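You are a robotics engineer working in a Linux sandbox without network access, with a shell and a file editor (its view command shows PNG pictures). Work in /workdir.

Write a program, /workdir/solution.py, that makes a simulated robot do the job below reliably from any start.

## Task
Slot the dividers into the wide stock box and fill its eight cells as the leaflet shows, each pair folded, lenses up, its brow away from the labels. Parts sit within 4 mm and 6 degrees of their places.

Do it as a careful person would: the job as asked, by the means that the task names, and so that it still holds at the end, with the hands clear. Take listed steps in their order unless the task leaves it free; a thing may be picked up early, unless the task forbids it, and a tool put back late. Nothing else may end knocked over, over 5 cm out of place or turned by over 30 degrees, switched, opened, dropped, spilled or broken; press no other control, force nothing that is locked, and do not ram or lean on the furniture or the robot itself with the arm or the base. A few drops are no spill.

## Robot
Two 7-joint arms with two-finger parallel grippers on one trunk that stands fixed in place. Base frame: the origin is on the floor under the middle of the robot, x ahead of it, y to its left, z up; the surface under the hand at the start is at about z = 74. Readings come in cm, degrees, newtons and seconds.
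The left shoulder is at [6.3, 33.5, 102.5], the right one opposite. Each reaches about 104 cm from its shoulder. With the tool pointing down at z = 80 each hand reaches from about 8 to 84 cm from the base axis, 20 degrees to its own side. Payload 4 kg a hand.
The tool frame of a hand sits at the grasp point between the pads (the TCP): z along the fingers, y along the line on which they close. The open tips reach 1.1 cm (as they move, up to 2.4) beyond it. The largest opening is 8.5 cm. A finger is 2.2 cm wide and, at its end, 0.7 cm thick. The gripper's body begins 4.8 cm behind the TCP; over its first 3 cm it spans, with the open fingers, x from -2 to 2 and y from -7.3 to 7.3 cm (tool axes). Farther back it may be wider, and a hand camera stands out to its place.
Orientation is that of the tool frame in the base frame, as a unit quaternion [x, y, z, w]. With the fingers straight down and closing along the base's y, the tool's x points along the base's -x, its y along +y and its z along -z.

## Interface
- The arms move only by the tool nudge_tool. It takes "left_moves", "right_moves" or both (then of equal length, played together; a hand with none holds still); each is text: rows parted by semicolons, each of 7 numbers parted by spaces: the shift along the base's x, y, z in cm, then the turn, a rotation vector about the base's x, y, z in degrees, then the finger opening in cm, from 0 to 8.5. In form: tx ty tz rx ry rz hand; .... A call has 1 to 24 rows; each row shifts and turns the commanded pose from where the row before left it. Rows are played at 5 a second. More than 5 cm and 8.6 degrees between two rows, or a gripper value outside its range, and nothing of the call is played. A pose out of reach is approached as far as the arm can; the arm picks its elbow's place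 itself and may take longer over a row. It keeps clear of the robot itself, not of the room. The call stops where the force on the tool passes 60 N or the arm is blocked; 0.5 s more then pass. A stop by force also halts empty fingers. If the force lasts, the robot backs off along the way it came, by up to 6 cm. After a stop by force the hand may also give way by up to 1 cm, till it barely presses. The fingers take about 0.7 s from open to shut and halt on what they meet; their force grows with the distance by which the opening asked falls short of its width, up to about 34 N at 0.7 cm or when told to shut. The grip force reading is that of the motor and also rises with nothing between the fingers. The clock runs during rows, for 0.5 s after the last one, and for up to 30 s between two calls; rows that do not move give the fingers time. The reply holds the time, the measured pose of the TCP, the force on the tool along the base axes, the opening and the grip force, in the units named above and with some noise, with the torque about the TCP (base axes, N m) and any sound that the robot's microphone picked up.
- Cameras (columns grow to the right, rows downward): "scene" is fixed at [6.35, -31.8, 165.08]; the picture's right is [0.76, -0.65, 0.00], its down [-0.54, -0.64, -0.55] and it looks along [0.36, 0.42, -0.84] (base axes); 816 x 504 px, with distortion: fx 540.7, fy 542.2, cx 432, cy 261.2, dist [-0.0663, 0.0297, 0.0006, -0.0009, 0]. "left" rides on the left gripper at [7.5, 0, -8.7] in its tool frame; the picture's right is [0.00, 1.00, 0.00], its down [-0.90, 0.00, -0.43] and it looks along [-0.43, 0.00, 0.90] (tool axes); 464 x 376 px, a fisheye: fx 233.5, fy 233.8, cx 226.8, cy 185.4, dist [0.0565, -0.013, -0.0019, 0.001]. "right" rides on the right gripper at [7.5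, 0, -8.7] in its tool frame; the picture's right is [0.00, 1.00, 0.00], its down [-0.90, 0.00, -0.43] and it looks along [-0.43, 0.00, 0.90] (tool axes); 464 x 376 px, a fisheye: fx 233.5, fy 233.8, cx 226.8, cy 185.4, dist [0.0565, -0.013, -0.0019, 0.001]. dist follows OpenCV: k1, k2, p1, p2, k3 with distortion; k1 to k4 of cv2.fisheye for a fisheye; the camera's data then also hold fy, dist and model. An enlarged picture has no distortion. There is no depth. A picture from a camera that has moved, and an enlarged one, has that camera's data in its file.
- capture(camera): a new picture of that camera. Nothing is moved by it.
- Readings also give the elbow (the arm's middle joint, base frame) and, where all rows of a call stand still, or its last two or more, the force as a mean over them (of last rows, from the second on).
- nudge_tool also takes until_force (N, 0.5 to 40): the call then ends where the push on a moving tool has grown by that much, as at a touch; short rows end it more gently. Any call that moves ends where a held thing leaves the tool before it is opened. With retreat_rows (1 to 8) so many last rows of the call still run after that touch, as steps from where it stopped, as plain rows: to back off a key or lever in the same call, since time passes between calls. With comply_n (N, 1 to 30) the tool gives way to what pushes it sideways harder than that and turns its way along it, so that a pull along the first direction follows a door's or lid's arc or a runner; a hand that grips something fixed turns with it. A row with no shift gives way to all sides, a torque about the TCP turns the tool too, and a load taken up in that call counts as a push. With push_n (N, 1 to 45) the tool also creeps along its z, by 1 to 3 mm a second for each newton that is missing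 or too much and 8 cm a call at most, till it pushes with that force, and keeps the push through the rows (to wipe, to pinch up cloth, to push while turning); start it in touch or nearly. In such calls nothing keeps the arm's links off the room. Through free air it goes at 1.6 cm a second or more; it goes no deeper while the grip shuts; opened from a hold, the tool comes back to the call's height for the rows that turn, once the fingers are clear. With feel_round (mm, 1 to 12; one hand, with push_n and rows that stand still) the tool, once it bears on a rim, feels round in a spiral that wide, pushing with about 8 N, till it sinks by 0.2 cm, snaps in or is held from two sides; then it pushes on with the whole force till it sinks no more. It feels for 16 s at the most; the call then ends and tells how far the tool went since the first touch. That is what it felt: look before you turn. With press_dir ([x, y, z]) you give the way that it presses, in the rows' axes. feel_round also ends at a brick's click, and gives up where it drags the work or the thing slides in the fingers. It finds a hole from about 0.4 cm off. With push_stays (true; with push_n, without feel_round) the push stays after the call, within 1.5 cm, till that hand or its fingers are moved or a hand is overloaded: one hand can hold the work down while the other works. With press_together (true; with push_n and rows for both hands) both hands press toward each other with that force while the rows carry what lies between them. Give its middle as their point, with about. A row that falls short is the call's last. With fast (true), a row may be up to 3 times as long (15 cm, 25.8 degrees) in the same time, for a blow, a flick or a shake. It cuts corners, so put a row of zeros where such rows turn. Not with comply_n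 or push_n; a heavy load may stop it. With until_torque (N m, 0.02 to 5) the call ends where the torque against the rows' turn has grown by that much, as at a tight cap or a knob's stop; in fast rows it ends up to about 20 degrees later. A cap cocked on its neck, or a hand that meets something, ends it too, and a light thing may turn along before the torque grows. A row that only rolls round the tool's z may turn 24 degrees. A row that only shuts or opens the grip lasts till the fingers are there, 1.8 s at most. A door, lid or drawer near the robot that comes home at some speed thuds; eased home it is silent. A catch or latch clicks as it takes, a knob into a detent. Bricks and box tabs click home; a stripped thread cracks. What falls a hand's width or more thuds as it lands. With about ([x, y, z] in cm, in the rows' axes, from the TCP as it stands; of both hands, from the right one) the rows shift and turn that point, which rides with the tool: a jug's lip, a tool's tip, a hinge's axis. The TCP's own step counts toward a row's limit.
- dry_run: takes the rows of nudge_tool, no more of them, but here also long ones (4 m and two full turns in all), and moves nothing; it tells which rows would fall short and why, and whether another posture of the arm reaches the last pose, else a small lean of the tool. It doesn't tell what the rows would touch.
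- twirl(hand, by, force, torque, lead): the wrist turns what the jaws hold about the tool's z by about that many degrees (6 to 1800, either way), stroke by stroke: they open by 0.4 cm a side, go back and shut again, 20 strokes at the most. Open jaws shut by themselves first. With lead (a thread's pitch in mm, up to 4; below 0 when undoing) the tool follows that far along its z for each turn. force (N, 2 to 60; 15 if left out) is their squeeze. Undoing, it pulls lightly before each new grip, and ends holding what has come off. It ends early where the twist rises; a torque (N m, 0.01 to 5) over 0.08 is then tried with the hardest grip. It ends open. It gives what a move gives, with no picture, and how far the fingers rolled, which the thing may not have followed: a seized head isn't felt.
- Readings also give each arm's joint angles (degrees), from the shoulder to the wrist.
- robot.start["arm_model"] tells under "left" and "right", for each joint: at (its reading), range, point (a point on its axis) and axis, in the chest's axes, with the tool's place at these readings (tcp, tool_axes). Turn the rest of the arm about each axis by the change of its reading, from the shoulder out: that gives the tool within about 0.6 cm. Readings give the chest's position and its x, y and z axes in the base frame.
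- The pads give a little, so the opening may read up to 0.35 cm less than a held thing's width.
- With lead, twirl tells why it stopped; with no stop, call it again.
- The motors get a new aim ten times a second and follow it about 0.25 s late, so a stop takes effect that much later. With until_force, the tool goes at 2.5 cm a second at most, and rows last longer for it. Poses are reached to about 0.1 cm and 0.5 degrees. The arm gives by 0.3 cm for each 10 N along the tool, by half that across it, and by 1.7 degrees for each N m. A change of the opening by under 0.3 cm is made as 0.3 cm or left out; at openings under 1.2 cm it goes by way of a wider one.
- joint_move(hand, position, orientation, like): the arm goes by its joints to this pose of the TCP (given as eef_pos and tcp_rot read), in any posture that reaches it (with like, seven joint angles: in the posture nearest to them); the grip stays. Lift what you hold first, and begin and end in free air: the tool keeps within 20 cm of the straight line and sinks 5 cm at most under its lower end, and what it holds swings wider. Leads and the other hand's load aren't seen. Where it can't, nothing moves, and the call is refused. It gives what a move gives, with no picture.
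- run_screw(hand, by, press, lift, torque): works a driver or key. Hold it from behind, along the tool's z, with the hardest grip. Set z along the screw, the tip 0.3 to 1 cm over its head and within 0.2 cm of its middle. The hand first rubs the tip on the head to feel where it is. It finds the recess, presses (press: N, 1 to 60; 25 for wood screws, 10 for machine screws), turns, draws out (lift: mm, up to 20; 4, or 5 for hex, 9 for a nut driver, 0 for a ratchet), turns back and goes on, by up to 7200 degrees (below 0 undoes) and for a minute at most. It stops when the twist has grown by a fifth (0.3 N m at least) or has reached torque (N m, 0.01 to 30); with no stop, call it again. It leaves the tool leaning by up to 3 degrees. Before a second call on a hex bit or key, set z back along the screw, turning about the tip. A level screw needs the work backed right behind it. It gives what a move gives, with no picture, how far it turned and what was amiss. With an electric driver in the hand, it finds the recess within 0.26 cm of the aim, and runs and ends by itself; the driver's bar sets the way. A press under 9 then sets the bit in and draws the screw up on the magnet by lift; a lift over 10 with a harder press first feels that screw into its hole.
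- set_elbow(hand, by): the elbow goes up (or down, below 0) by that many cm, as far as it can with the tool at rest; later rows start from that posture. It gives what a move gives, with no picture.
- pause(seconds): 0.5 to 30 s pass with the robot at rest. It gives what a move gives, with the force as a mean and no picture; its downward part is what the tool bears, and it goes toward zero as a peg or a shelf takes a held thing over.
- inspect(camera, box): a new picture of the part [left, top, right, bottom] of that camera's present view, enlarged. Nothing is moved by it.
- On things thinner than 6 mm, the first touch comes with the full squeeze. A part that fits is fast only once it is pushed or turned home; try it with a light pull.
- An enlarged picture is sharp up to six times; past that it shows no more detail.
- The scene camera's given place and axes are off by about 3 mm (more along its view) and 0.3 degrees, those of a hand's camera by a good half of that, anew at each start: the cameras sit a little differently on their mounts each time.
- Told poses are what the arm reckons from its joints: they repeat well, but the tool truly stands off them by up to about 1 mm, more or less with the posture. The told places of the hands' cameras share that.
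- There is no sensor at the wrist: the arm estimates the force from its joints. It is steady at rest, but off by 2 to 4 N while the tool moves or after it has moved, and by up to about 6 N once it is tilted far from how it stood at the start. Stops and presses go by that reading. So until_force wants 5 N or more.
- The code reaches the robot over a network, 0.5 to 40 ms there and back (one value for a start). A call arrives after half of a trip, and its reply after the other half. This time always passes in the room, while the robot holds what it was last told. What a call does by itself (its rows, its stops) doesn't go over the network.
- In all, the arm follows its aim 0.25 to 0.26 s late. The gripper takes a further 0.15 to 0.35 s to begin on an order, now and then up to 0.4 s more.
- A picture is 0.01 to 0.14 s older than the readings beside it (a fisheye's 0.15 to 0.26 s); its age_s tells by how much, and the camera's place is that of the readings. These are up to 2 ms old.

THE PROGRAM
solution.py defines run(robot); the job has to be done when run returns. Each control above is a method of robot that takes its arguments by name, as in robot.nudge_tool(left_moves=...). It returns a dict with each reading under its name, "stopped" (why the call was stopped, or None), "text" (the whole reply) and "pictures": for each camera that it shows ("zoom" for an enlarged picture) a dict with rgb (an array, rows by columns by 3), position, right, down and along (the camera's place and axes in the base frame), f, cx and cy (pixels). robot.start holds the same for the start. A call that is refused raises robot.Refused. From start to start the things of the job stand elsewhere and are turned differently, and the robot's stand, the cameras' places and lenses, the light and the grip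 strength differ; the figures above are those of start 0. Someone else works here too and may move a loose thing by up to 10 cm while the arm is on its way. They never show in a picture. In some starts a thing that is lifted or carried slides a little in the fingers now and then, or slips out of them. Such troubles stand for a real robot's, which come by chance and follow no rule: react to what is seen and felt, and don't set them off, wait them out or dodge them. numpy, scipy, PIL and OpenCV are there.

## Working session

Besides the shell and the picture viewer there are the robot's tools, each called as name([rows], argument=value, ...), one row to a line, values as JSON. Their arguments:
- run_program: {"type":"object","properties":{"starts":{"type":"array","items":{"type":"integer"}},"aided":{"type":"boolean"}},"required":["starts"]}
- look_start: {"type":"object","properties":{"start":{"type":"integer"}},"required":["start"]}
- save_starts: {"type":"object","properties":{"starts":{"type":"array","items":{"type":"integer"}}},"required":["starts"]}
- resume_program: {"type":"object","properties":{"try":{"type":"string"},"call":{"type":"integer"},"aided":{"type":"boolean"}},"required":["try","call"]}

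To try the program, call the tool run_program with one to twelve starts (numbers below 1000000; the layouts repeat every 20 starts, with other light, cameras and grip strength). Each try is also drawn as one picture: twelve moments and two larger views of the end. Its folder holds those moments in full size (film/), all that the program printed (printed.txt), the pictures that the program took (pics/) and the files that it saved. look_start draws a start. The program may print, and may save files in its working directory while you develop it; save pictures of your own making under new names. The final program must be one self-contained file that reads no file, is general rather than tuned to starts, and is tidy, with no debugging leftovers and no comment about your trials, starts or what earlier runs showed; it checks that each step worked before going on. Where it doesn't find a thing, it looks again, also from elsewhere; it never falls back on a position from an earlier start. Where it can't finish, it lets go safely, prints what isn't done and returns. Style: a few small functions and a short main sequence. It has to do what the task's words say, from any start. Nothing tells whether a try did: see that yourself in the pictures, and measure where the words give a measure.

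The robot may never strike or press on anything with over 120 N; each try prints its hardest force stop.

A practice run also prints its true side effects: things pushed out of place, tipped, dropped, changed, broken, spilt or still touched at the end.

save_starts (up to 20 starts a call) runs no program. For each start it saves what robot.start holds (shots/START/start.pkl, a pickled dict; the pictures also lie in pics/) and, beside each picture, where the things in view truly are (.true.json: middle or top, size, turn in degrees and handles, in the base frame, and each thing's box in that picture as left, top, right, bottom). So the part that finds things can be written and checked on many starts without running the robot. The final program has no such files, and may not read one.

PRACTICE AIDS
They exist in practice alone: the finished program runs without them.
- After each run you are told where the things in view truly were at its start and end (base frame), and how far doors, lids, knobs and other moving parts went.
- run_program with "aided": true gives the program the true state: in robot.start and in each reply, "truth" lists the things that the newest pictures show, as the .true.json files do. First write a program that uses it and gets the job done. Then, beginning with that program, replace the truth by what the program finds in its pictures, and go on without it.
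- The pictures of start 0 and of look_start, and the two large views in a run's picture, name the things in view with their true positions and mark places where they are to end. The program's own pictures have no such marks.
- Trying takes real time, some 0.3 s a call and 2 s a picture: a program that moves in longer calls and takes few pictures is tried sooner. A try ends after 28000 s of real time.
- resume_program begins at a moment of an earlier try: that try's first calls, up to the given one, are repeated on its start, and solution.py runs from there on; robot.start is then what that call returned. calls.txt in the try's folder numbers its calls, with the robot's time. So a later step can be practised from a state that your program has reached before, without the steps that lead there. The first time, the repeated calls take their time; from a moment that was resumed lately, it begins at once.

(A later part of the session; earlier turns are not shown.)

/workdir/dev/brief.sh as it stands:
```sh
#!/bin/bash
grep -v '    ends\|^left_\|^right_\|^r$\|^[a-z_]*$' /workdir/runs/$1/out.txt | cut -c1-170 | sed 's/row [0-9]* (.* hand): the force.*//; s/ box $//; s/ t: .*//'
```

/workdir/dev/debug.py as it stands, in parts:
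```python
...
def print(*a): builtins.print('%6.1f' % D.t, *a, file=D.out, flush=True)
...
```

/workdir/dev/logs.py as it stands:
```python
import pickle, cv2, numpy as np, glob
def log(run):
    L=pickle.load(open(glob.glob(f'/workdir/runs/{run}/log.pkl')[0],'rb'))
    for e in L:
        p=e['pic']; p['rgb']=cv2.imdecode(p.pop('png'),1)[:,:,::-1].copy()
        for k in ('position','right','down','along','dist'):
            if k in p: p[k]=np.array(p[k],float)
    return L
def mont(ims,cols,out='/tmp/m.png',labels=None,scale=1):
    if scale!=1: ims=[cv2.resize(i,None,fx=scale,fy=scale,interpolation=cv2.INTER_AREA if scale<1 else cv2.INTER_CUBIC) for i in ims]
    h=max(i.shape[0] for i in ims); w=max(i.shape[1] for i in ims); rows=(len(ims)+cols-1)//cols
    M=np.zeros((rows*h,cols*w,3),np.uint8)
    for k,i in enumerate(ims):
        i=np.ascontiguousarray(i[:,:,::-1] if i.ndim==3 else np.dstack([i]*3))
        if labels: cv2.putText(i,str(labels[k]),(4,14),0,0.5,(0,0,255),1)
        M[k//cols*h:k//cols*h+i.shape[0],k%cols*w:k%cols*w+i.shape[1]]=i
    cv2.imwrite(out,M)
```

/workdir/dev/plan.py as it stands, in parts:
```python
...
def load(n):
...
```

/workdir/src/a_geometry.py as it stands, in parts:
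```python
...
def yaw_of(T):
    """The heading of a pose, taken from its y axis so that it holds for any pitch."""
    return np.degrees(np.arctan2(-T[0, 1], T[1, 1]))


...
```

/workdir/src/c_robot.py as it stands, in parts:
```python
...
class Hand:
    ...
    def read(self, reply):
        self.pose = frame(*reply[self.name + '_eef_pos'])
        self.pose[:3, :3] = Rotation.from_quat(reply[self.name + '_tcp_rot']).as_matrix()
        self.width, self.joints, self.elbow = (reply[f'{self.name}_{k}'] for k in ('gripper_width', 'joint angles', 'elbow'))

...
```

run_program(starts=[97,80,91,92,93,94], aided=true)

```text
start 97: the program ran to its end; ended at 536 s after 359 calls; force stops 0; side effects: none; picture: runs/022_start97/film.png
truly, at the start (base frame, cm): brown divider middle [48.0, -39.7, 77.0], turned 0.0 degrees; white divider middle [60.1, -1.3, 77.0], turned -90.0 degrees; brown divider middle [48.0, -43.2, 77.0], turned 0.0 degrees; white divider middle [63.2, -1.3, 77.0], turned -90.0 degrees; brown divider middle [48.0, -46.7, 77.0], turned 0.0 degrees; white divider middle [66.3, -1.3, 77.0], turned -90.0 degrees; red sunglasses middle [62.3, -28.1, 76.2], turned -94.0 degrees; yellow sunglasses middle [37.4, 25.5, 76.2], turned -94.0 degrees; green sunglasses middle [45.7, -28.1, 76.2], turned -96.0 degrees; blue sunglasses middle [54.0, 25.5, 76.2], turned -96.0 degrees; red reading glasses middle [71.0, 31.4, 75.5], turned -104.0 degrees; yellow reading glasses middle [54.1, -28.1, 76.2], turned -88.0 degrees; green reading glasses middle [45.8, 25.5, 76.2], turned -88.0 degrees; blue reading glasses middle [37.5, -28.1, 76.2], turned -85.0 degrees; right temple arm middle [46.3, 26.1, 75.7], turned to 87.6 degrees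 (shut 88.0, open 0.0); left temple arm middle [46.3, 25.1, 75.1], turned to 85.0 degrees (shut 85.0, open 0.0)
truly, at the end (base frame, cm): brown divider middle [45.1, 14.5, 77.4], turned 0.0 degrees; white divider middle [39.1, -0.3, 77.4], turned -91.0 degrees; brown divider middle [45.0, -0.4, 77.4], turned -1.0 degrees; white divider middle [45.0, -0.4, 77.4], turned -91.0 degrees; brown divider middle [44.8, -15.3, 77.4], turned 0.0 degrees; white divider middle [50.8, -0.4, 77.4], turned -90.0 degrees; red sunglasses middle [36.2, 7.2, 76.6], turned -90.0 degrees; yellow sunglasses middle [42.0, 7.0, 76.6], turned -91.0 degrees; green sunglasses middle [48.0, 6.9, 76.6], turned -91.0 degrees; blue sunglasses middle [53.9, 6.9, 76.6], turned -90.0 degrees; red reading glasses middle [36.0, -7.7, 76.6], turned -91.0 degrees; yellow reading glasses middle [42.0, -7.9, 76.6], turned -90.0 degrees; green reading glasses middle [47.9, -7.7, 76.6], turned -90.0 degrees; blue reading glasses middle [53.8, -7.8, 76.6], turned -90.0 degrees; right temple arm middle [37.0, 7.7, 76.1], turned to 87.6 degrees (shut 88.0, open 0.0); left temple arm middle [42.5, -8.3, 75.5], turned to 85.0 degrees (shut 85.0, open 0.0)
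truly, parts that move: right temple arm turns from 88 (shut) to 0 (open) degrees: 87.6 at the start, 87.5 to 87.7 on the way, 87.6 at the end; left temple arm turns from 85 (shut) to 0 (open) degrees: 85 at the start, 84.9 to 85 on the way, 85 at the end; right temple arm turns from 88 (shut) to 0 (open) degrees: 87.6 at the start, 87.6 to 87.6 on the way, 87.6 at the end; right temple arm turns from 88 (shut) to 0 (open) degrees: 87.6 at the start, 87.6 to 87.6 on the way, 87.6 at the end; right temple arm turns from 88 (shut) to 0 (open) degrees: 87.6 at the start, 87.6 to 87.6 on the way, 87.6 at the end; right temple arm turns from 88 (shut) to 0 (open) degrees: 87.6 at the start, 87.6 to 87.6 on the way, 87.6 at the end; right temple arm turns from 88 (shut) to 0 (open) degrees: 87.6 at the start, 87.6 to 87.6 on the way, 87.6 at the end; left temple arm turns from 85 (shut) to 0 (open) degrees: 85 at the start, 85 to 85 on the way, 85 at the end

start 80: the program ran to its end; ended at 519 s after 340 calls; force stops 0; side effects: none; picture: runs/022_start80/film.png
truly, at the start (base frame, cm): brown divider middle [48.0, -24.7, 77.0], turned 0.0 degrees; white divider middle [60.1, 13.7, 77.0], turned -90.0 degrees; brown divider middle [48.0, -28.2, 77.0], turned 0.0 degrees; white divider middle [63.2, 13.7, 77.0], turned -90.0 degrees; brown divider middle [48.0, -31.7, 77.0], turned 0.0 degrees; white divider middle [66.3, 13.7, 77.0], turned -90.0 degrees; red sunglasses middle [62.3, -13.1, 76.2], turned -94.0 degrees; yellow sunglasses middle [37.4, 40.5, 76.2], turned -94.0 degrees; green sunglasses middle [45.7, -13.1, 76.2], turned -96.0 degrees; blue sunglasses middle [54.0, 40.5, 76.2], turned -96.0 degrees; red reading glasses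 middle [62.4, 40.5, 76.2], turned -85.0 degrees; yellow reading glasses middle [54.1, -13.1, 76.2], turned -88.0 degrees; green reading glasses middle [45.8, 40.5, 76.2], turned -88.0 degrees; blue reading glasses middle [37.5, -13.1, 76.2], turned -85.0 degrees; right temple arm middle [46.3, 41.1, 75.7], turned to 87.6 degrees (shut 88.0, open 0.0); right temple arm middle [62.8, 41.1, 75.7], turned to 87.6 degrees (shut 88.0, open 0.0)
truly, at the end (base frame, cm): brown divider middle [45.2, 28.5, 77.4], turned 0.0 degrees; white divider middle [39.3, 13.7, 77.4], turned -90.0 degrees; brown divider middle [45.2, 13.6, 77.4], turned 0.0 degrees; white divider middle [45.1, 13.6, 77.4], turned -90.0 degrees; brown divider middle [45.2, -1.3, 77.4], turned 0.0 degrees; white divider middle [51.1, 13.6, 77.4], turned -90.0 degrees; red sunglasses middle [36.4, 21.1, 76.6], turned -90.0 degrees; yellow sunglasses middle [42.3, 20.8, 76.6], turned -91.0 degrees; green sunglasses middle [48.3, 21.0, 76.6], turned -88.0 degrees; blue sunglasses middle [54.1, 20.9, 76.6], turned -90.0 degrees; red reading glasses middle [36.2, 6.0, 76.6], turned -90.0 degrees; yellow reading glasses middle [42.2, 6.2, 76.6], turned -91.0 degrees; green reading glasses middle [48.0, 6.1, 76.6], turned -89.0 degrees; blue reading glasses middle [54.0, 6.1, 76.6], turned -90.0 degrees; right temple arm middle [37.2, 21.6, 76.1], turned to 87.6 degrees (shut 88.0, open 0.0); right temple arm middle [43.1, 21.4, 76.1], turned to 87.6 degrees (shut 88.0, open 0.0)
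truly, parts that move: right temple arm turns from 88 (shut) to 0 (open) degrees: 87.6 at the start, 87.6 to 87.6 on the way, 87.6 at the end; right temple arm turns from 88 (shut) to 0 (open) degrees: 87.6 at the start, 87.6 to 87.6 on the way, 87.6 at the end; right temple arm turns from 88 (shut) to 0 (open) degrees: 87.6 at the start, 87.5 to 87.7 on the way, 87.6 at the end; right temple arm turns from 88 (shut) to 0 (open) degrees: 87.6 at the start, 87.6 to 87.6 on the way, 87.6 at the end; left temple arm turns from 85 (shut) to 0 (open) degrees: 85 at the start, 84.9 to 85 on the way, 85 at the end; right temple arm turns from 88 (shut) to 0 (open) degrees: 87.6 at the start, 87.6 to 87.6 on the way, 87.6 at the end; left temple arm turns from 85 (shut) to 0 (open) degrees: 85 at the start, 85 to 85 on the way, 85 at the end; left temple arm turns from 85 (shut) to 0 (open) degrees: 85 at the start, 85 to 85 on the way, 85 at the end

start 91: the program ran to its end; ended at 507 s after 345 calls; force stops 0; side effects: none; picture: runs/022_start91/film.png
truly, at the start (base frame, cm): brown divider middle [58.0, -24.7, 77.0], turned 0.0 degrees; white divider middle [70.1, 13.7, 77.0], turned -90.0 degrees; brown divider middle [58.0, -28.2, 77.0], turned 0.0 degrees; white divider middle [73.2, 13.7, 77.0], turned -90.0 degrees; brown divider middle [58.0, -31.7, 77.0], turned 0.0 degrees; white divider middle [76.3, 13.7, 77.0], turned -90.0 degrees; red sunglasses middle [72.3, -13.1, 76.2], turned -94.0 degrees; yellow sunglasses middle [47.4, 40.5, 76.2], turned -94.0 degrees; green sunglasses middle [55.7, -13.1, 76.2], turned -96.0 degrees; blue sunglasses middle [64.0, 40.5, 76.2], turned -96.0 degrees; red reading glasses middle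 [82.7, 38.0, 75.3], turned 11.0 degrees; yellow reading glasses middle [64.1, -13.1, 76.2], turned -88.0 degrees; green reading glasses middle [55.8, 40.5, 76.2], turned -88.0 degrees; blue reading glasses middle [47.5, -13.1, 76.2], turned -85.0 degrees; right temple arm middle [56.3, 41.1, 75.7], turned to 87.6 degrees (shut 88.0, open 0.0); left temple arm middle [56.3, 40.1, 75.1], turned to 85.0 degrees (shut 85.0, open 0.0)
truly, at the end (base frame, cm): brown divider middle [55.5, 28.7, 77.4], turned 0.0 degrees; white divider middle [49.5, 13.9, 77.4], turned -90.0 degrees; brown divider middle [55.4, 13.8, 77.4], turned 0.0 degrees; white divider middle [55.4, 13.8, 77.4], turned -90.0 degrees; brown divider middle [55.4, -1.1, 77.4], turned 0.0 degrees; white divider middle [61.3, 13.8, 77.4], turned -90.0 degrees; red sunglasses middle [46.7, 21.3, 76.6], turned -90.0 degrees; yellow sunglasses middle [52.6, 21.3, 76.6], turned -90.0 degrees; green sunglasses middle [58.5, 21.1, 76.6], turned -90.0 degrees; blue sunglasses middle [64.3, 21.1, 76.6], turned -91.0 degrees; red reading glasses middle [46.6, 6.3, 76.6], turned -90.0 degrees; yellow reading glasses middle [52.4, 6.4, 76.6], turned -90.0 degrees; green reading glasses middle [58.3, 6.2, 76.6], turned -90.0 degrees; blue reading glasses middle [64.2, 6.3, 76.6], turned -90.0 degrees; left temple arm middle [47.1, 5.8, 75.5], turned to 85.0 degrees (shut 85.0, open 0.0); right temple arm middle [47.1, 6.8, 76.1], turned to 87.6 degrees (shut 88.0, open 0.0)
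truly, parts that move: right temple arm turns from 88 (shut) to 0 (open) degrees: 87.6 at the start, 87.5 to 87.7 on the way, 87.6 at the end; left temple arm turns from 85 (shut) to 0 (open) degrees: 85 at the start, 84.1 to 85 on the way, 85 at the end; right temple arm turns from 88 (shut) to 0 (open) degrees: 87.6 at the start, 87.6 to 87.6 on the way, 87.6 at the end; right temple arm turns from 88 (shut) to 0 (open) degrees: 87.6 at the start, 87.6 to 87.6 on the way, 87.6 at the end; right temple arm turns from 88 (shut) to 0 (open) degrees: 87.6 at the start, 87.6 to 87.6 on the way, 87.6 at the end; right temple arm turns from 88 (shut) to 0 (open) degrees: 87.6 at the start, 87.6 to 87.6 on the way, 87.6 at the end; left temple arm turns from 85 (shut) to 0 (open) degrees: 85 at the start, 85 to 85 on the way, 85 at the end; left temple arm turns from 85 (shut) to 0 (open) degrees: 85 at the start, 85 to 85 on the way, 85 at the end

start 92: the program ran to its end; ended at 509 s after 343 calls; force stops 0; side effects: none; picture: runs/022_start92/film.png
truly, at the start (base frame, cm): brown divider middle [43.0, -34.7, 77.0], turned 0.0 degrees; white divider middle [55.1, 3.7, 77.0], turned -90.0 degrees; brown divider middle [43.0, -38.2, 77.0], turned 0.0 degrees; white divider middle [58.2, 3.7, 77.0], turned -90.0 degrees; brown divider middle [43.0, -41.7, 77.0], turned 0.0 degrees; white divider middle [61.3, 3.7, 77.0], turned -90.0 degrees; red sunglasses middle [57.3, -23.1, 76.2], turned -94.0 degrees; yellow sunglasses middle [32.4, 30.5, 76.2], turned -94.0 degrees; green sunglasses middle [40.7, -23.1, 76.2], turned -96.0 degrees; blue sunglasses middle [49.0, 30.5, 76.2], turned -96.0 degrees; red reading glasses middle [57.4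, 30.5, 76.2], turned -85.0 degrees; yellow reading glasses middle [49.1, -23.1, 76.2], turned -88.0 degrees; green reading glasses middle [40.8, 30.5, 76.2], turned -88.0 degrees; blue reading glasses middle [32.5, -23.1, 76.2], turned -85.0 degrees; right temple arm middle [57.8, 31.1, 75.7], turned to 87.6 degrees (shut 88.0, open 0.0); left temple arm middle [57.9, 30.1, 75.1], turned to 85.0 degrees (shut 85.0, open 0.0)
truly, at the end (base frame, cm): brown divider middle [40.0, 18.8, 77.4], turned 0.0 degrees; white divider middle [34.2, 3.9, 77.4], turned -90.0 degrees; brown divider middle [40.1, 3.9, 77.4], turned 0.0 degrees; white divider middle [40.1, 4.0, 77.4], turned -89.0 degrees; brown divider middle [40.2, -11.0, 77.4], turned 0.0 degrees; white divider middle [46.0, 4.0, 77.4], turned -90.0 degrees; red sunglasses middle [31.2, 11.3, 76.6], turned -90.0 degrees; yellow sunglasses middle [36.9, 11.3, 76.6], turned -90.0 degrees; green sunglasses middle [43.1, 11.3, 76.6], turned -90.0 degrees; blue sunglasses middle [48.9, 11.3, 76.6], turned -90.0 degrees; red reading glasses middle [31.3, -3.6, 76.6], turned -89.0 degrees; yellow reading glasses middle [37.2, -3.5, 76.6], turned -90.0 degrees; green reading glasses middle [43.1, -3.6, 76.6], turned -89.0 degrees; blue reading glasses middle [49.0, -3.3, 76.6], turned -90.0 degrees; right temple arm middle [43.9, 11.8, 76.1], turned to 87.6 degrees (shut 88.0, open 0.0); left temple arm middle [37.7, -3.9, 75.5], turned to 85.0 degrees (shut 85.0, open 0.0)
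truly, parts that move: right temple arm turns from 88 (shut) to 0 (open) degrees: 87.6 at the start, 87.5 to 87.7 on the way, 87.6 at the end; left temple arm turns from 85 (shut) to 0 (open) degrees: 85 at the start, 84.8 to 85 on the way, 85 at the end; right temple arm turns from 88 (shut) to 0 (open) degrees: 87.6 at the start, 87.6 to 87.6 on the way, 87.6 at the end; right temple arm turns from 88 (shut) to 0 (open) degrees: 87.6 at the start, 87.6 to 87.6 on the way, 87.6 at the end; left temple arm turns from 85 (shut) to 0 (open) degrees: 85 at the start, 85 to 85 on the way, 85 at the end; left temple arm turns from 85 (shut) to 0 (open) degrees: 85 at the start, 85 to 85 on the way, 85 at the end; left temple arm turns from 85 (shut) to 0 (open) degrees: 85 at the start, 85 to 85 on the way, 85 at the end; right temple arm turns from 88 (shut) to 0 (open) degrees: 87.6 at the start, 87.6 to 87.6 on the way, 87.6 at the end

start 93: the program ran to its end; ended at 472 s after 320 calls; force stops 0; side effects: none; picture: runs/022_start93/film.png
truly, at the start (base frame, cm): brown divider middle [48.0, -39.7, 77.0], turned 0.0 degrees; white divider middle [60.1, -1.3, 77.0], turned -90.0 degrees; brown divider middle [48.0, -43.2, 77.0], turned 0.0 degrees; white divider middle [63.2, -1.3, 77.0], turned -90.0 degrees; brown divider middle [48.0, -46.7, 77.0], turned 0.0 degrees; white divider middle [66.3, -1.3, 77.0], turned -90.0 degrees; red sunglasses middle [62.3, -28.1, 76.2], turned -94.0 degrees; yellow sunglasses middle [37.4, 25.5, 76.2], turned -94.0 degrees; green sunglasses middle [45.7, -28.1, 76.2], turned -96.0 degrees; blue sunglasses middle [54.0, 25.5, 76.2], turned -96.0 degrees; red reading glasses middle [62.4,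 25.5, 76.2], turned -85.0 degrees; yellow reading glasses middle [54.1, -28.1, 76.2], turned -88.0 degrees; green reading glasses middle [45.8, 25.5, 76.2], turned -88.0 degrees; blue reading glasses middle [37.5, -28.1, 76.2], turned -85.0 degrees; right temple arm middle [54.6, -27.5, 75.7], turned to 87.6 degrees (shut 88.0, open 0.0); right temple arm middle [37.9, -27.5, 75.7], turned to 87.6 degrees (shut 88.0, open 0.0)
truly, at the end (base frame, cm): brown divider middle [45.0, 14.2, 77.4], turned 0.0 degrees; white divider middle [39.1, -0.7, 77.4], turned -90.0 degrees; brown divider middle [45.0, -0.7, 77.4], turned 0.0 degrees; white divider middle [45.0, -0.7, 77.4], turned -90.0 degrees; brown divider middle [45.1, -15.6, 77.4], turned 0.0 degrees; white divider middle [51.0, -0.7, 77.4], turned -90.0 degrees; red sunglasses middle [36.1, 6.5, 76.6], turned -90.0 degrees; yellow sunglasses middle [42.1, 6.8, 76.6], turned -89.0 degrees; green sunglasses middle [47.9, 6.6, 76.6], turned -90.0 degrees; blue sunglasses middle [53.7, 6.7, 76.6], turned -90.0 degrees; red reading glasses middle [36.1, -8.3, 76.6], turned -89.0 degrees; yellow reading glasses middle [42.0, -8.2, 76.6], turned -90.0 degrees; green reading glasses middle [48.0, -8.1, 76.6], turned -89.0 degrees; blue reading glasses middle [54.0, -8.2, 76.6], turned -90.0 degrees; right temple arm middle [36.9, 7.1, 76.1], turned to 87.6 degrees (shut 88.0, open 0.0); left temple arm middle [36.6, -8.8, 75.5], turned to 85.0 degrees (shut 85.0, open 0.0)
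truly, parts that move: right temple arm turns from 88 (shut) to 0 (open) degrees: 87.6 at the start, 87.6 to 87.6 on the way, 87.6 at the end; right temple arm turns from 88 (shut) to 0 (open) degrees: 87.6 at the start, 87.6 to 87.6 on the way, 87.6 at the end; right temple arm turns from 88 (shut) to 0 (open) degrees: 87.6 at the start, 87.5 to 87.7 on the way, 87.6 at the end; left temple arm turns from 85 (shut) to 0 (open) degrees: 85 at the start, 84.9 to 85 on the way, 85 at the end; right temple arm turns from 88 (shut) to 0 (open) degrees: 87.6 at the start, 87.6 to 87.6 on the way, 87.6 at the end; right temple arm turns from 88 (shut) to 0 (open) degrees: 87.6 at the start, 87.6 to 87.6 on the way, 87.6 at the end; right temple arm turns from 88 (shut) to 0 (open) degrees: 87.6 at the start, 87.6 to 87.6 on the way, 87.6 at the end; right temple arm turns from 88 (shut) to 0 (open) degrees: 87.6 at the start, 87.6 to 87.6 on the way, 87.6 at the end

start 94: the program ran to its end; ended at 388 s after 283 calls; force stops 0; side effects: none; picture: runs/022_start94/film.png
truly, at the start (base frame, cm): brown divider middle [38.0, -34.7, 77.0], turned 0.0 degrees; white divider middle [50.1, 3.7, 77.0], turned -90.0 degrees; brown divider middle [38.0, -38.2, 77.0], turned 0.0 degrees; white divider middle [53.2, 3.7, 77.0], turned -90.0 degrees; brown divider middle [38.0, -41.7, 77.0], turned 0.0 degrees; white divider middle [56.3, 3.7, 77.0], turned -90.0 degrees; red sunglasses middle [52.3, -23.1, 76.2], turned -94.0 degrees; yellow sunglasses middle [27.4, 30.5, 76.2], turned -94.0 degrees; green sunglasses middle [35.7, -23.1, 76.2], turned -96.0 degrees; blue sunglasses middle [44.0, 30.5, 76.2], turned -96.0 degrees; red reading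 glasses middle [52.4, 30.5, 76.2], turned -85.0 degrees; yellow reading glasses middle [44.1, -23.1, 76.2], turned -88.0 degrees; green reading glasses middle [35.8, 30.5, 76.2], turned -88.0 degrees; blue reading glasses middle [27.5, -23.1, 76.2], turned -85.0 degrees; right temple arm middle [44.6, -22.5, 75.7], turned to 87.6 degrees (shut 88.0, open 0.0); left temple arm middle [53.1, -23.6, 75.1], turned to 85.0 degrees (shut 85.0, open 0.0)
truly, at the end (base frame, cm): brown divider middle [35.2, 19.1, 77.4], turned 0.0 degrees; white divider middle [50.1, 3.7, 77.0], turned -90.0 degrees; brown divider middle [35.7, 6.9, 77.1], turned 0.0 degrees; white divider middle [53.2, 3.7, 77.0], turned -90.0 degrees; brown divider middle [35.1, 4.2, 78.6], turned 0.0 degrees; white divider middle [56.3, 3.7, 77.0], turned -90.0 degrees; red sunglasses middle [52.3, -23.1, 76.2], turned -94.0 degrees; yellow sunglasses middle [27.4, 30.5, 76.2], turned -94.0 degrees; green sunglasses middle [35.7, -23.1, 76.2], turned -96.0 degrees; blue sunglasses middle [44.0, 30.5, 76.2], turned -96.0 degrees; red reading glasses middle [52.4, 30.5, 76.2], turned -85.0 degrees; yellow reading glasses middle [44.1, -23.1, 76.2], turned -88.0 degrees; green reading glasses middle [35.8, 30.5, 76.2], turned -88.0 degrees; blue reading glasses middle [27.5, -23.1, 76.2], turned -85.0 degrees; left temple arm middle [36.5, -23.6, 75.1], turned to 85.0 degrees (shut 85.0, open 0.0); right temple arm middle [36.6, -22.6, 75.7], turned to 87.6 degrees (shut 88.0, open 0.0)
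truly, parts that move: right temple arm turns from 88 (shut) to 0 (open) degrees: 87.6 at the start, 87.6 to 87.6 on the way, 87.6 at the end; left temple arm turns from 85 (shut) to 0 (open) degrees: 85 at the start, 85 to 85 on the way, 85 at the end; right temple arm turns from 88 (shut) to 0 (open) degrees: 87.6 at the start, 87.6 to 87.6 on the way, 87.6 at the end; right temple arm turns from 88 (shut) to 0 (open) degrees: 87.6 at the start, 87.6 to 87.6 on the way, 87.6 at the end; right temple arm turns from 88 (shut) to 0 (open) degrees: 87.6 at the start, 87.6 to 87.6 on the way, 87.6 at the end; right temple arm turns from 88 (shut) to 0 (open) degrees: 87.6 at the start, 87.6 to 87.6 on the way, 87.6 at the end; right temple arm turns from 88 (shut) to 0 (open) degrees: 87.6 at the start, 87.6 to 87.6 on the way, 87.6 at the end; right temple arm turns from 88 (shut) to 0 (open) degrees: 87.6 at the start, 87.6 to 87.6 on the way, 87.6 at the end
```

```bash
cd /workdir; cat runs/022_start94/out.txt | cut -c1-220 | head -120; cat dev/show.py; cat dev/com.py
```

```text
  24.4 box [35.52 4.02 78.08] -0.1 
  27.8 calibrated [35.56 3.78 78.24] 0.0 [0.06 0.08 -0.16 0.03]
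  36.4 calibrated [35.53 3.83 78.30] -0.1 [0.03 0.13 -0.10 -0.07]
  57.7 survey 10
  57.7 == brown divider left call 37
  57.7   plan right yaw 0 grasp [-0.21 0.00 0.39]
  65.0     ends [-0.00 -0.54 0.00 0.10] True
  65.0   divider at [2.47 -38.63 0.70] yaw 0.1 pitch -0.0 from rough [-0.24 0.02 0.00] err [0.12 0.06 0.13] true top 79.1 tilt 0 box 
  83.4   plan right yaw 0 grasp [-0.62 0.00 0.32]
  86.6   divider at [-0.15 14.91 0.51] yaw 0.1 pitch 0.1 from rough [0.00 0.11 -0.63] err [0.04 0.04 0.60] true top 79.5 tilt 0 box 
  86.6     ends [-0.01 -0.56 0.03 -0.61] True
  86.6 == brown divider middle call 55
  86.6   plan right yaw 0 grasp [-0.21 0.00 0.39]
  92.5     ends [0.00 0.15 -0.00 -0.15] True
  92.5   divider at [2.21 -42.11 0.70] yaw -0.2 pitch -0.0 from rough [-3.05 -0.13 0.12] err [0.05 0.06 0.02] true top 79.1 tilt 0 box 
 106.2     stop call 67 right [35.24, 4.17, 82.45] F [2.1, 2.9, -1.4] w 0.26 row 11 (right hand): the force on the tool changed by as much as was asked; the commanded pose now 
 107.5     stop call 68 right [35.41, 4.26, 82.0] F [0.9, 2.2, -1.3] w 0.26 row 3 (right hand): the force on the tool changed by as much as was asked; the commanded pose now l
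 108.9     stop call 69 right [35.32, 4.24, 81.4] F [2.1, 0.3, -2.1] w 0.26 row 3 (right hand): the force on the tool changed by as much as was asked; the commanded pose now l
 108.9     feel left 1.74 w 0.26
 112.2   plan right yaw 0 grasp [-0.62 0.00 0.32]
 115.4   divider at [0.40 -0.01 2.48] yaw 0.1 pitch -7.3 from rough [0.00 0.04 1.25] err [0.05 -0.02 0.27] true top 82.6 tilt 8 box [0.08 0.23 -0.16 -0.03]
 115.4     ends [-0.03 -0.13 -0.00 2.89] False
 115.4     ends [-0.03 -0.13 -0.00 2.89] True
 119.5     stop call 77 right [43.86, 4.76, 84.58] F [-1.6, 0.2, 1.7] w 0.0 row 6 (right hand): the force on the tool changed by as much as was asked; the commanded pose now l
 120.8     stop call 78 right [43.88, 5.06, 84.54] F [-1.0, 0.9, 0.6] w 0.0 row 3 (right hand): the force on the tool changed by as much as was asked; the commanded pose now l
 120.8     feel left 2.92 w 0.0
 120.8   pressed
 120.8   plan right yaw 0 grasp [-0.62 0.00 0.32]
 131.1 middle brown divider: it does not stand where it was
 132.2   plan right yaw 0 grasp [-0.21 0.00 0.39]
 137.5     ends [0.00 -0.26 0.00 -0.20] True
 137.5   divider at [2.79 -45.78 0.70] yaw -0.0 pitch -0.0 from rough [-0.17 0.29 0.08] err [-0.04 -0.06 0.05] true top 79.1 tilt 0 box 
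 152.3     stop call 104 right [34.66, 4.16, 81.14] F [-0.4, 1.2, -0.8] w 0.33 row 13 (right hand): the force on the tool changed by as much as was asked; the commanded pose now 
 153.3     stop call 105 right [34.89, 4.22, 81.12] F [1.4, 0.1, -0.2] w 0.26 row 2 (right hand): the force on the tool changed by as much as was asked; the commanded pose now l
 153.3     feel left 1.35 w 0.26
 156.4   plan right yaw 0 grasp [-0.62 0.00 0.32]
 159.7   divider at [0.08 -0.11 1.15] yaw 0.0 pitch 1.9 from rough [-0.00 0.01 -0.02] err [-0.11 -0.04 1.20] true top 82.0 tilt 6 box [-0.01 0.15 -0.05 -0.05]
 159.7     ends [-0.11 0.45 -0.11 -0.35] True
 159.7 == brown divider right call 111
 183.7 survey 10
 183.7 right brown divider: none is to be seen
 192.7     SHORT right [29.60 21.07 91.52] [29.59 26.09 91.46] [76 48 -10 64 35 78 -90] [69 83 60 90 -83]
 211.9     set_elbow right [-60 30 -74 112 33 63 -28] -> [-45 18 -46 112 16 56 -9]
 217.5 survey 9
 217.5 right brown divider: none is to be seen
 238.1     set_elbow left [66 34 41 94 -20 48 -21] -> [52 30 19 93 -2 46 -35]
 249.2 survey 10
 249.2 right brown divider: none is to be seen
 279.4 survey 10
 279.4 right brown divider: none is to be seen
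 300.1     set_elbow left [69 31 45 100 -20 46 -18] -> [55 28 24 99 -3 44 -33]
 311.5     set_elbow right [-47 24 -52 115 30 39 -21] -> [-27 18 -24 116 10 35 -2]
 312.9 survey 10
 312.9 right brown divider: none is to be seen
 344.1 survey 10
 344.1 right brown divider: none is to be seen
 352.8     SHORT right [28.72 20.67 92.35] [28.33 26.58 92.45] [67 50 -21 58 31 85 -86] [72 78 65 103 -78]
 360.2     set_elbow left [16 26 49 100 -11 76 36] -> [-4 22 20 99 -1 75 24]
 377.4 survey 9
 377.4 right brown divider: none is to be seen
 384.3 The box is not finished: the right brown divider is not in its place.
 388.0 real 497 cpu 39 calls 283 pics 113 elbow 33
import sys; sys.path.insert(0,'/workdir/dev')
from logs import *
ims=[];lab=[];cache={}
cols,scale=int(sys.argv[1]),float(sys.argv[2])
for a in sys.argv[3:]:
    r,i=a.split(':')
    if r not in cache: cache[r]=log(r)
    for k in i.split(','):
        e=cache[r][int(k)]; ims.append(e['pic']['rgb']); lab.append('%s %s %s'%(r,k,e['tag']))
mont(ims,cols,labels=lab,scale=scale)
import sys; sys.path.insert(0,'/workdir/dev')
from logs import *
for f in ('a_geometry','b_vision','c_robot','d_steps'): exec(open('/workdir/src/%s.py'%f).read())
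np.set_printoptions(precision=2,suppress=True,linewidth=170)
def V(e): return View(e['pic'],e['tool'],e['mount'],e['width'])
def crop(e,v,Ts,name,half=60,scale=5,mask=False):
    c=v.project(Ts[0][:3,3]).astype(int); im=e['pic']['rgb'].copy()
    M=np.array([[scale,0,(half-c[0])*scale+(scale-1)/2],[0,scale,(half-c[1])*scale+(scale-1)/2]],float)
    out=cv2.warpAffine(im,M,(2*half*scale,2*half*scale),flags=cv2.INTER_CUBIC)
    if mask:
        m=cv2.warpAffine(v.tint(name[0]),M,(2*half*scale,2*half*scale),flags=cv2.INTER_NEAREST).astype(np.uint8)
        cs,_=cv2.findContours(m,cv2.RETR_LIST,cv2.CHAIN_APPROX_NONE); cv2.drawContours(out,cs,-1,(255,255,255),1)
    for T,col in zip(Ts,((0,255,0),(0,255,255),(255,0,255))):
        for p in v.project(apply(T,WIRES[name[1]][::2,:3]))@M[:,:2].T+M[:,2]: cv2.circle(out,tuple(p.round().astype(int)),1,col,-1)
    return out
```

```bash
cd /workdir; for s in 97 80 91 92 93; do echo "#### $s"; dev/brief.sh 022_start$s | grep ': \|TRUTH\|CAP\|SHORT\|joint_move\|real\|stop\|support\|pressed'; done
```

```text
#### 97
  20.6     joint_move right [16 7 -13 102 8 61 -32] -> [16 7 -13 102 8 61 -32]
 109.9     stop call 69 right [45.13, -0.94, 82.39] F [1.4, -0.2, -0.5] w 0.27 
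 111.0     stop call 70 right [45.22, -0.84, 82.37] F [1.9, 0.4, -0.9] w 0.3 
 111.0 middle brown divider: it did not go down
 144.6     stop call 89 right [45.06, -0.88, 79.89] F [1.9, -0.5, 3.1] w 0.27 
 202.2     stop call 126 right [39.15, -3.53, 79.76] F [2.1, -0.3, 0.2] w 0.27 
 234.5     box support 0.37 locate_divider 45
 404.9     box support 0.37 range_pair 81
 450.1     stop call 299 right [40.82, -4.79, 78.38] F [0.9, -0.8, 1.3] w 4.98 
 495.3     box support 0.53 range_pair 99
 512.5     stop call 338 left [34.93, -4.61, 78.49] F [1.3, -0.3, 2.7] w 4.98 
 531.3 Done: all dividers and all pairs are in their places.
 535.6 real 674 cpu 40 calls 359 pics 112 elbow 37
#### 80
  20.9     joint_move right [21 7 -7 102 8 61 -31] -> [21 7 -7 102 8 61 -31]
 330.9     stop call 207 left [41.2, 24.07, 78.6] F [0.8, 0.1, 1.5] w 5.04 
 346.9     box support 0.69 set_pair_down 67
 405.3     stop call 260 right [52.88, 9.23, 78.23] F [-0.8, 2.0, 2.4] w 4.99 
 433.4     stop call 279 left [46.87, 9.3, 78.59] F [0.1, 0.5, 1.7] w 4.88 
 491.2     stop call 318 left [35.01, 9.14, 78.42] F [0.0, 0.4, 2.6] w 4.92 
 515.5 Done: all dividers and all pairs are in their places.
 518.8 real 654 cpu 38 calls 340 pics 107 elbow 31
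#### 91
 175.0     stop call 108 left [49.61, 16.48, 79.78] F [-1.1, 0.3, -0.1] w 0.28 
 295.6 yellow sunglasses: it has moved
 320.3     stop call 214 left [51.33, 24.36, 78.56] F [-1.3, -0.2, 1.1] w 5.04 
 502.0 Done: all dividers and all pairs are in their places.
 506.5 real 659 cpu 39 calls 345 pics 112 elbow 33
#### 92
  20.3     joint_move right [15 7 -14 102 8 61 -32] -> [15 7 -14 102 8 61 -32]
  80.5     stop call 49 right [40.32, 18.78, 80.3] F [-0.1, -1.6, 0.5] w 0.28 
  85.2     SHORT right [34.06 22.65 89.36] [32.97 23.30 89.51] [81 64 14 38 18 94 -68] [72 81 70 104 -80]
 108.3     stop call 68 right [40.1, 3.93, 79.81] F [0.2, -0.2, 0.9] w 0.28 
 133.8     stop call 86 right [40.01, -11.01, 81.12] F [-0.7, 0.7, -0.1] w 0.32 
 134.8     stop call 87 right [40.03, -11.0, 81.07] F [-1.1, -0.3, 0.4] w 0.32 
 150.6   pressed
 173.4     stop call 110 left [55.03, 6.5, 87.17] F [-0.3, 1.5, -0.6] w 0.0 row 5 (left hand): the held thing left the tool; the commanded pose is now the measured one
 173.4 near white divider: the left hand was stopped on its way
 198.9     stop call 126 left [34.19, 6.68, 79.91] F [-1.1, 0.4, -0.3] w 0.28 
 336.2     stop call 221 left [35.97, 14.4, 78.64] F [-0.4, 0.7, 0.7] w 5.04 
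 390.4     stop call 258 right [47.91, -0.31, 81.77] F [0.7, -0.6, 2.5] w 4.87 
 391.4     stop call 259 right [47.93, -0.34, 81.66] F [0.6, -0.8, 0.0] w 4.87 
 485.2     stop call 322 left [29.94, -0.5, 78.35] F [-1.0, -0.3, 0.3] w 4.93 
 503.9 Done: all dividers and all pairs are in their places.
 508.6 real 668 cpu 38 calls 343 pics 108 elbow 34
#### 93
 448.4     stop call 299 left [34.74, -5.2, 78.38] F [-2.1, -2.1, 0.8] w 4.97 
 468.1 Done: all dividers and all pairs are in their places.
 472.4 real 614 cpu 39 calls 320 pics 102 elbow 37
```

View /workdir/runs/022_start94/film.png

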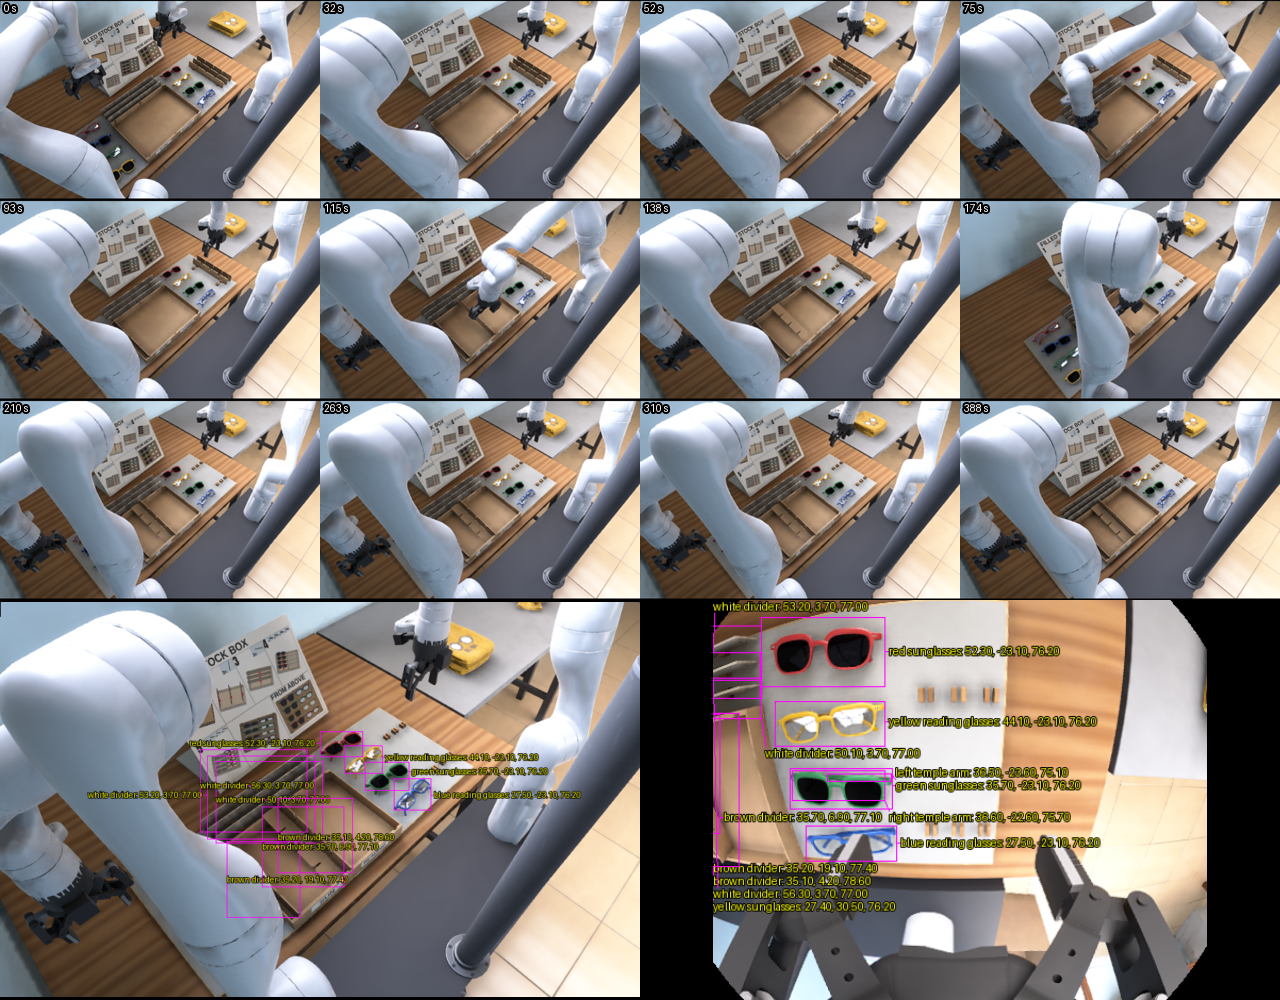

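```bash
cd /workdir; cat > /tmp/a.py <<'E'
exec(open('/workdir/dev/com.py').read())
L=log('022_start94')
for i,e in enumerate(L[:40]):
    tb=[t for t in e['truth'] if t['name']=='wide stock box']
    td=[(t['centre'],t['yaw'],t['tilt']) for t in e['truth'] if t['name']=='brown divider' and t['centre'][1]>-20]
    print(i,e['tag'],'%.1f'%e['t'],e['hand'],None if e['box'] is None else (e['box'][:3,3],round(yaw_of(e['box']),2)),e.get('support'),tb and (tb[0]['centre'],tb[0]['yaw']),td)
import pickle
J=pickle.load(open('/workdir/runs/022_start94/joints.pkl','rb'))
for j in J:
    if 60<=j[0]<=80: print(j[0],j[1],j[3],np.round(Rotation.from_quat(j[4]).as_euler('ZYX',degrees=True),1),j[7])
E
python /tmp/a.py; cat dev/logs.py; head -c 1500 shots/1/pics/*left.true.json 2>/dev/null | head -60
```

```text
0 find_box 20.7 right None 0.7111111111111111 [] []
1 find_box 20.7 left None 0.9894736842105263 [] []
2 calibrate 26.4 right (array([35.52,  4.02, 78.08]), np.float64(-0.07)) 0.9830508474576272 ([35.5, 3.7, 76.6], -90.0) []
3 calibrate 27.8 right (array([35.39,  3.79, 78.19]), np.float64(0.03)) 0.8191489361702128 ([35.5, 3.7, 76.6], -90.0) []
4 calibrate 35.0 left (array([35.56,  3.78, 78.24]), np.float64(0.03)) 0.9666666666666667 ([35.5, 3.7, 76.6], -90.0) []
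5 calibrate 36.4 left (array([35.6 ,  3.8 , 78.08]), np.float64(0.03)) 0.7634408602150538 ([35.5, 3.7, 76.6], -90.0) []
6 survey 39.5 left (array([35.53,  3.83, 78.3 ]), np.float64(-0.07)) None [] []
7 survey 41.1 left (array([35.53,  3.83, 78.3 ]), np.float64(-0.07)) None [] []
8 survey 42.5 left (array([35.53,  3.83, 78.3 ]), np.float64(-0.07)) None [] []
9 survey 44.1 left (array([35.53,  3.83, 78.3 ]), np.float64(-0.07)) None [] []
10 survey 46.3 left (array([35.53,  3.83, 78.3 ]), np.float64(-0.07)) 0.9583333333333334 ([35.5, 3.7, 76.6], -90.0) []
11 survey 47.9 left (array([35.49,  3.71, 78.27]), np.float64(0.01)) 0.9583333333333334 ([35.5, 3.7, 76.6], -90.0) []
12 survey 53.1 right (array([35.46,  3.88, 78.27]), np.float64(-0.07)) None [] []
13 survey 54.5 right (array([35.46,  3.88, 78.27]), np.float64(-0.07)) None [] []
14 survey 56.1 right (array([35.46,  3.88, 78.27]), np.float64(-0.07)) None [] []
15 survey 57.7 right (array([35.46,  3.88, 78.27]), np.float64(-0.07)) None [] []
16 locate_divider 63.2 right (array([35.46,  3.88, 78.27]), np.float64(-0.07)) None [] []
17 locate_divider 65.0 right (array([35.46,  3.88, 78.27]), np.float64(-0.07)) None [] []
18 insert_divider 75.2 right (array([35.46,  3.88, 78.27]), np.float64(-0.07)) 0.9827586206896551 [] [([35.6, 18.8, 84.9], 0.0, 0)]
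19 locate_divider 85.0 right (array([35.55,  3.75, 78.43]), np.float64(-0.01)) None [] [([35.6, 18.8, 77.4], 0.0, 0)]
20 locate_divider 86.6 right (array([35.55,  3.75, 78.43]), np.float64(-0.01)) 0.9753086419753086 [] [([35.6, 18.8, 77.4], 0.0, 0)]
21 locate_divider 90.8 right (array([35.72,  3.84, 78.38]), np.float64(0.03)) None [] [([35.6, 18.8, 77.4], 0.0, 0)]
22 locate_divider 92.5 right (array([35.72,  3.84, 78.38]), np.float64(0.03)) None [] [([35.6, 18.8, 77.4], 0.0, 0)]
23 insert_divider 102.1 right (array([35.72,  3.84, 78.38]), np.float64(0.03)) 0.9367088607594937 ([35.5, 3.9, 76.6], -90.0) [([35.6, 18.8, 77.4], 0.0, 0), ([35.7, 3.9, 84.8], 0.0, 0)]
24 locate_divider 113.8 right (array([35.58,  4.18, 78.37]), np.float64(0.09)) 0.9587628865979382 ([35.1, 4.0, 76.6], -90.0) [([35.2, 18.9, 77.4], 0.0, 0), ([35.6, 4.2, 78.9], 0.0, 8)]
25 locate_divider 115.4 right (array([35.18,  3.84, 78.21]), np.float64(0.25)) 0.978494623655914 ([35.1, 4.0, 76.6], -90.0) [([35.2, 18.9, 77.4], 0.0, 0), ([35.6, 4.2, 78.9], 0.0, 8)]
26 locate_divider 122.6 right (array([35.18,  4.23, 78.24]), np.float64(-0.03)) 0.9285714285714286 ([35.1, 4.0, 76.6], -90.0) [([35.2, 18.8, 77.4], 0.0, 0), ([35.8, 6.7, 77.1], 0.0, 90)]
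27 locate_divider 124.3 right (array([35.11,  3.96, 78.24]), np.float64(0.07)) 0.9361702127659575 ([35.1, 4.0, 76.6], -90.0) [([35.2, 18.8, 77.4], 0.0, 0), ([35.8, 6.7, 77.1], 0.0, 90)]
28 locate_divider 126.0 right (array([35.24,  4.05, 78.37]), np.float64(-0.04)) 0.9263157894736842 ([35.1, 4.0, 76.6], -90.0) [([35.2, 18.8, 77.4], 0.0, 0), ([35.8, 6.7, 77.1], 0.0, 90)]
29 locate_divider 127.6 right (array([35.19,  4.05, 78.29]), np.float64(0.0)) 0.925531914893617 ([35.1, 4.0, 76.6], -90.0) [([35.2, 18.8, 77.4], 0.0, 0), ([35.8, 6.7, 77.1], 0.0, 90)]
30 locate_divider 129.4 right (array([35.22,  4.07, 78.36]), np.float64(-0.05)) 0.96 ([35.1, 4.0, 76.6], -90.0) [([35.2, 18.8, 77.4], 0.0, 0), ([35.8, 6.7, 77.1], 0.0, 90)]
31 locate_divider 131.1 right (array([35.19,  3.93, 78.29]), np.float64(0.18)) 0.9574468085106383 ([35.1, 4.0, 76.6], -90.0) [([35.2, 18.8, 77.4], 0.0, 0), ([35.8, 6.7, 77.1], 0.0, 90)]
32 recover 132.2 right (array([35.28,  4.09, 78.4 ]), np.float64(-0.1)) 0.9166666666666666 ([35.1, 4.0, 76.6], -90.0) [([35.2, 18.8, 77.4], 0.0, 0), ([35.8, 6.7, 77.1], 0.0, 90)]
33 locate_divider 135.7 right (array([35.23,  4.14, 78.35]), np.float64(0.01)) None [] [([35.2, 18.8, 77.4], 0.0, 0), ([35.8, 6.7, 77.1], 0.0, 90)]
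34 locate_divider 137.5 right (array([35.23,  4.14, 78.35]), np.float64(0.01)) None [] [([35.2, 18.8, 77.4], 0.0, 0), ([35.8, 6.7, 77.1], 0.0, 90)]
35 insert_divider 147.7 right (array([35.23,  4.14, 78.35]), np.float64(0.01)) 0.9125 ([35.1, 4.0, 76.6], -90.0) [([35.2, 18.8, 77.4], 0.0, 0), ([35.8, 6.7, 77.1], 0.0, 90), ([35.2, 4.1, 84.8], 0.0, 1)]
36 locate_divider 158.0 right (array([35.17,  4.23, 78.42]), np.float64(0.02)) 0.9183673469387755 ([35.1, 4.2, 76.6], -90.0) [([35.2, 19.1, 77.4], 0.0, 0), ([35.7, 6.9, 77.1], 0.0, 90), ([35.1, 4.2, 78.6], 0.0, 6)]
37 locate_divider 159.7 right (array([35.15,  4.08, 78.22]), np.float64(-0.08)) 0.9148936170212766 ([35.1, 4.2, 76.6], -90.0) [([35.2, 19.1, 77.4], 0.0, 0), ([35.7, 6.9, 77.1], 0.0, 90), ([35.1, 4.2, 78.6], 0.0, 6)]
38 survey 164.7 left (array([35.09,  4.35, 78.35]), np.float64(-0.05)) None [] [([35.2, 19.1, 77.4], 0.0, 0), ([35.7, 6.9, 77.1], 0.0, 90), ([35.1, 4.2, 78.6], 0.0, 6)]
39 survey 166.3 left (array([35.09,  4.35, 78.35]), np.float64(-0.05)) None [] [([35.2, 19.1, 77.4], 0.0, 0), ([35.7, 6.9, 77.1], 0.0, 90), ([35.1, 4.2, 78.6], 0.0, 6)]
60 94.2 [37.77, -38.17, 82.44] [  -0.2   -4.7 -179.8] [1.5, 1.0, -1.5]
61 96.0 [37.8, -38.34, 79.47] [ -0.2  -5.  179.9] [1.3, 0.5, -0.9]
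62 97.6 [37.8, -38.29, 79.47] [  -0.2   -5.  -179.9] [1.3, 2.5, 0.4]
63 99.1 [37.78, -38.35, 87.31] [  -0.2   -5.  -180. ] [-1.0, 2.5, -2.5]
64 102.1 [35.58, 3.91, 87.29] [   0.2   -5.3 -179.8] [2.5, 0.9, -1.4]
66 103.2 [35.28, 4.13, 86.36] [  0.2  -8.9 179.8] [0.2, 1.1, -1.4]
67 106.2 [35.24, 4.17, 82.45] [  -0.    -5.6 -179.7] [2.1, 2.9, -1.4]
68 107.5 [35.41, 4.26, 82.0] [  0.   -4.4 179.7] [0.9, 2.2, -1.3]
69 108.9 [35.32, 4.24, 81.4] [  -0.1   -5.7 -179.9] [2.1, 0.3, -2.1]
70 110.4 [35.34, 4.09, 81.34] [  -0.    -5.2 -179.9] [0.1, 0.5, -1.7]
71 112.2 [35.02, 4.09, 89.4] [  -0.    -5.2 -179.9] [1.1, 0.6, -1.2]
72 113.8 [30.41, 9.25, 90.4] [  7.1 -12.1 150.7] [-0.6, -0.5, 0.4]
74 115.4 [30.39, 4.22, 89.21] [  0.1 -14.  180. ] [0.7, 0.8, -2.0]
76 117.3 [43.98, 4.16, 86.09] [  0.   -5.  179.8] [-0.2, 2.7, 0.4]
77 119.5 [43.86, 4.76, 84.58] [   0.1   -5.8 -179.7] [-1.6, 0.2, 1.7]
78 120.8 [43.88, 5.06, 84.54] [   0.2   -6.1 -179.1] [-1.0, 0.9, 0.6]
79 122.6 [30.03, 9.28, 90.23] [  6.9 -12.3 150.7] [-1.1, 1.1, 0.7]
import pickle, cv2, numpy as np, glob
def log(run):
    L=pickle.load(open(glob.glob(f'/workdir/runs/{run}/log.pkl')[0],'rb'))
    for e in L:
        p=e['pic']; p['rgb']=cv2.imdecode(p.pop('png'),1)[:,:,::-1].copy()
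        for k in ('position','right','down','along','dist'):
            if k in p: p[k]=np.array(p[k],float)
    return L
def mont(ims,cols,out='/tmp/m.png',labels=None,scale=1):
    if scale!=1: ims=[cv2.resize(i,None,fx=scale,fy=scale,interpolation=cv2.INTER_AREA if scale<1 else cv2.INTER_CUBIC) for i in ims]
    h=max(i.shape[0] for i in ims); w=max(i.shape[1] for i in ims); rows=(len(ims)+cols-1)//cols
    M=np.zeros((rows*h,cols*w,3),np.uint8)
    for k,i in enumerate(ims):
        i=np.ascontiguousarray(i[:,:,::-1] if i.ndim==3 else np.dstack([i]*3))
        if labels: cv2.putText(i,str(labels[k]),(4,14),0,0.5,(0,0,255),1)
        M[k//cols*h:k//cols*h+i.shape[0],k%cols*w:k%cols*w+i.shape[1]]=i
    cv2.imwrite(out,M)
{"time_s": 0.0, "things": [{"name": "brown divider", "centre": [53.0, -39.7, 77.0], "size": [23.9, 0.3, 4.2], "yaw": 0.0, "tilt": 0, "foot_top_z": [74.9, 79.1], "box": [-11, 121, 34, 227]}, {"name": "white divider", "centre": [65.1, -1.3, 77.0], "size": [32.9, 0.3, 4.2], "yaw": -90.0, "tilt": 0, "foot_top_z": [74.9, 79.1], "box": [89, 222, 247, 238]}, {"name": "brown divider", "centre": [53.0, -43.2, 77.0], "size": [23.9, 0.3, 4.2], "yaw": 0.0, "tilt": 0, "foot_top_z": [74.9, 79.1], "box": [-19, 124, 21, 225]}, {"name": "white divider", "centre": [68.2, -1.3, 77.0], "size": [32.9, 0.3, 4.2], "yaw": -90.0, "tilt": 0, "foot_top_z": [74.9, 79.1], "box": [93, 234, 245, 250]}, {"name": "brown divider", "centre": [53.0, -46.7, 77.0], "size": [23.9, 0.3, 4.2], "yaw": 0.0, "tilt": 0, "foot_top_z": [74.9, 79.1], "box": [-26, 125, 13, 224]}, {"name": "white divider", "centre": [71.3, -1.3, 77.0], "size": [32.9, 0.3, 4.2], "yaw": -90.0, "tilt": 0, "foot_top_z": [74.9, 79.1], "box": [97, 245, 245, 262]}, {"name": "red sunglasses", "centre": [67.3, -28.1, 76.2], "size":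 [13.7, 4.4, 1.6], "yaw": -94.0, "tilt": 5, "foot_top_z": [74.8, 77.6], "box": [45, 220, 88, 243]}, {"name": "yellow sunglasses", "centre": [42.4, 25.5, 76.2], "size": [13.7, 4.4, 1.6], "yaw": -94.0, "tilt": 5, "foot_top_z": [74.8, 77.6], "box": [269, 99, 347, 134]}, {"name": "green sunglasses", "centre": [50.7, -28.1, 76.2], "size": [13.7, 4.4, 1.6], "yaw": -96.0, "tilt": 5, "foot_top_z": [74.8, 77.6], "box": [23, 152, 67,
```

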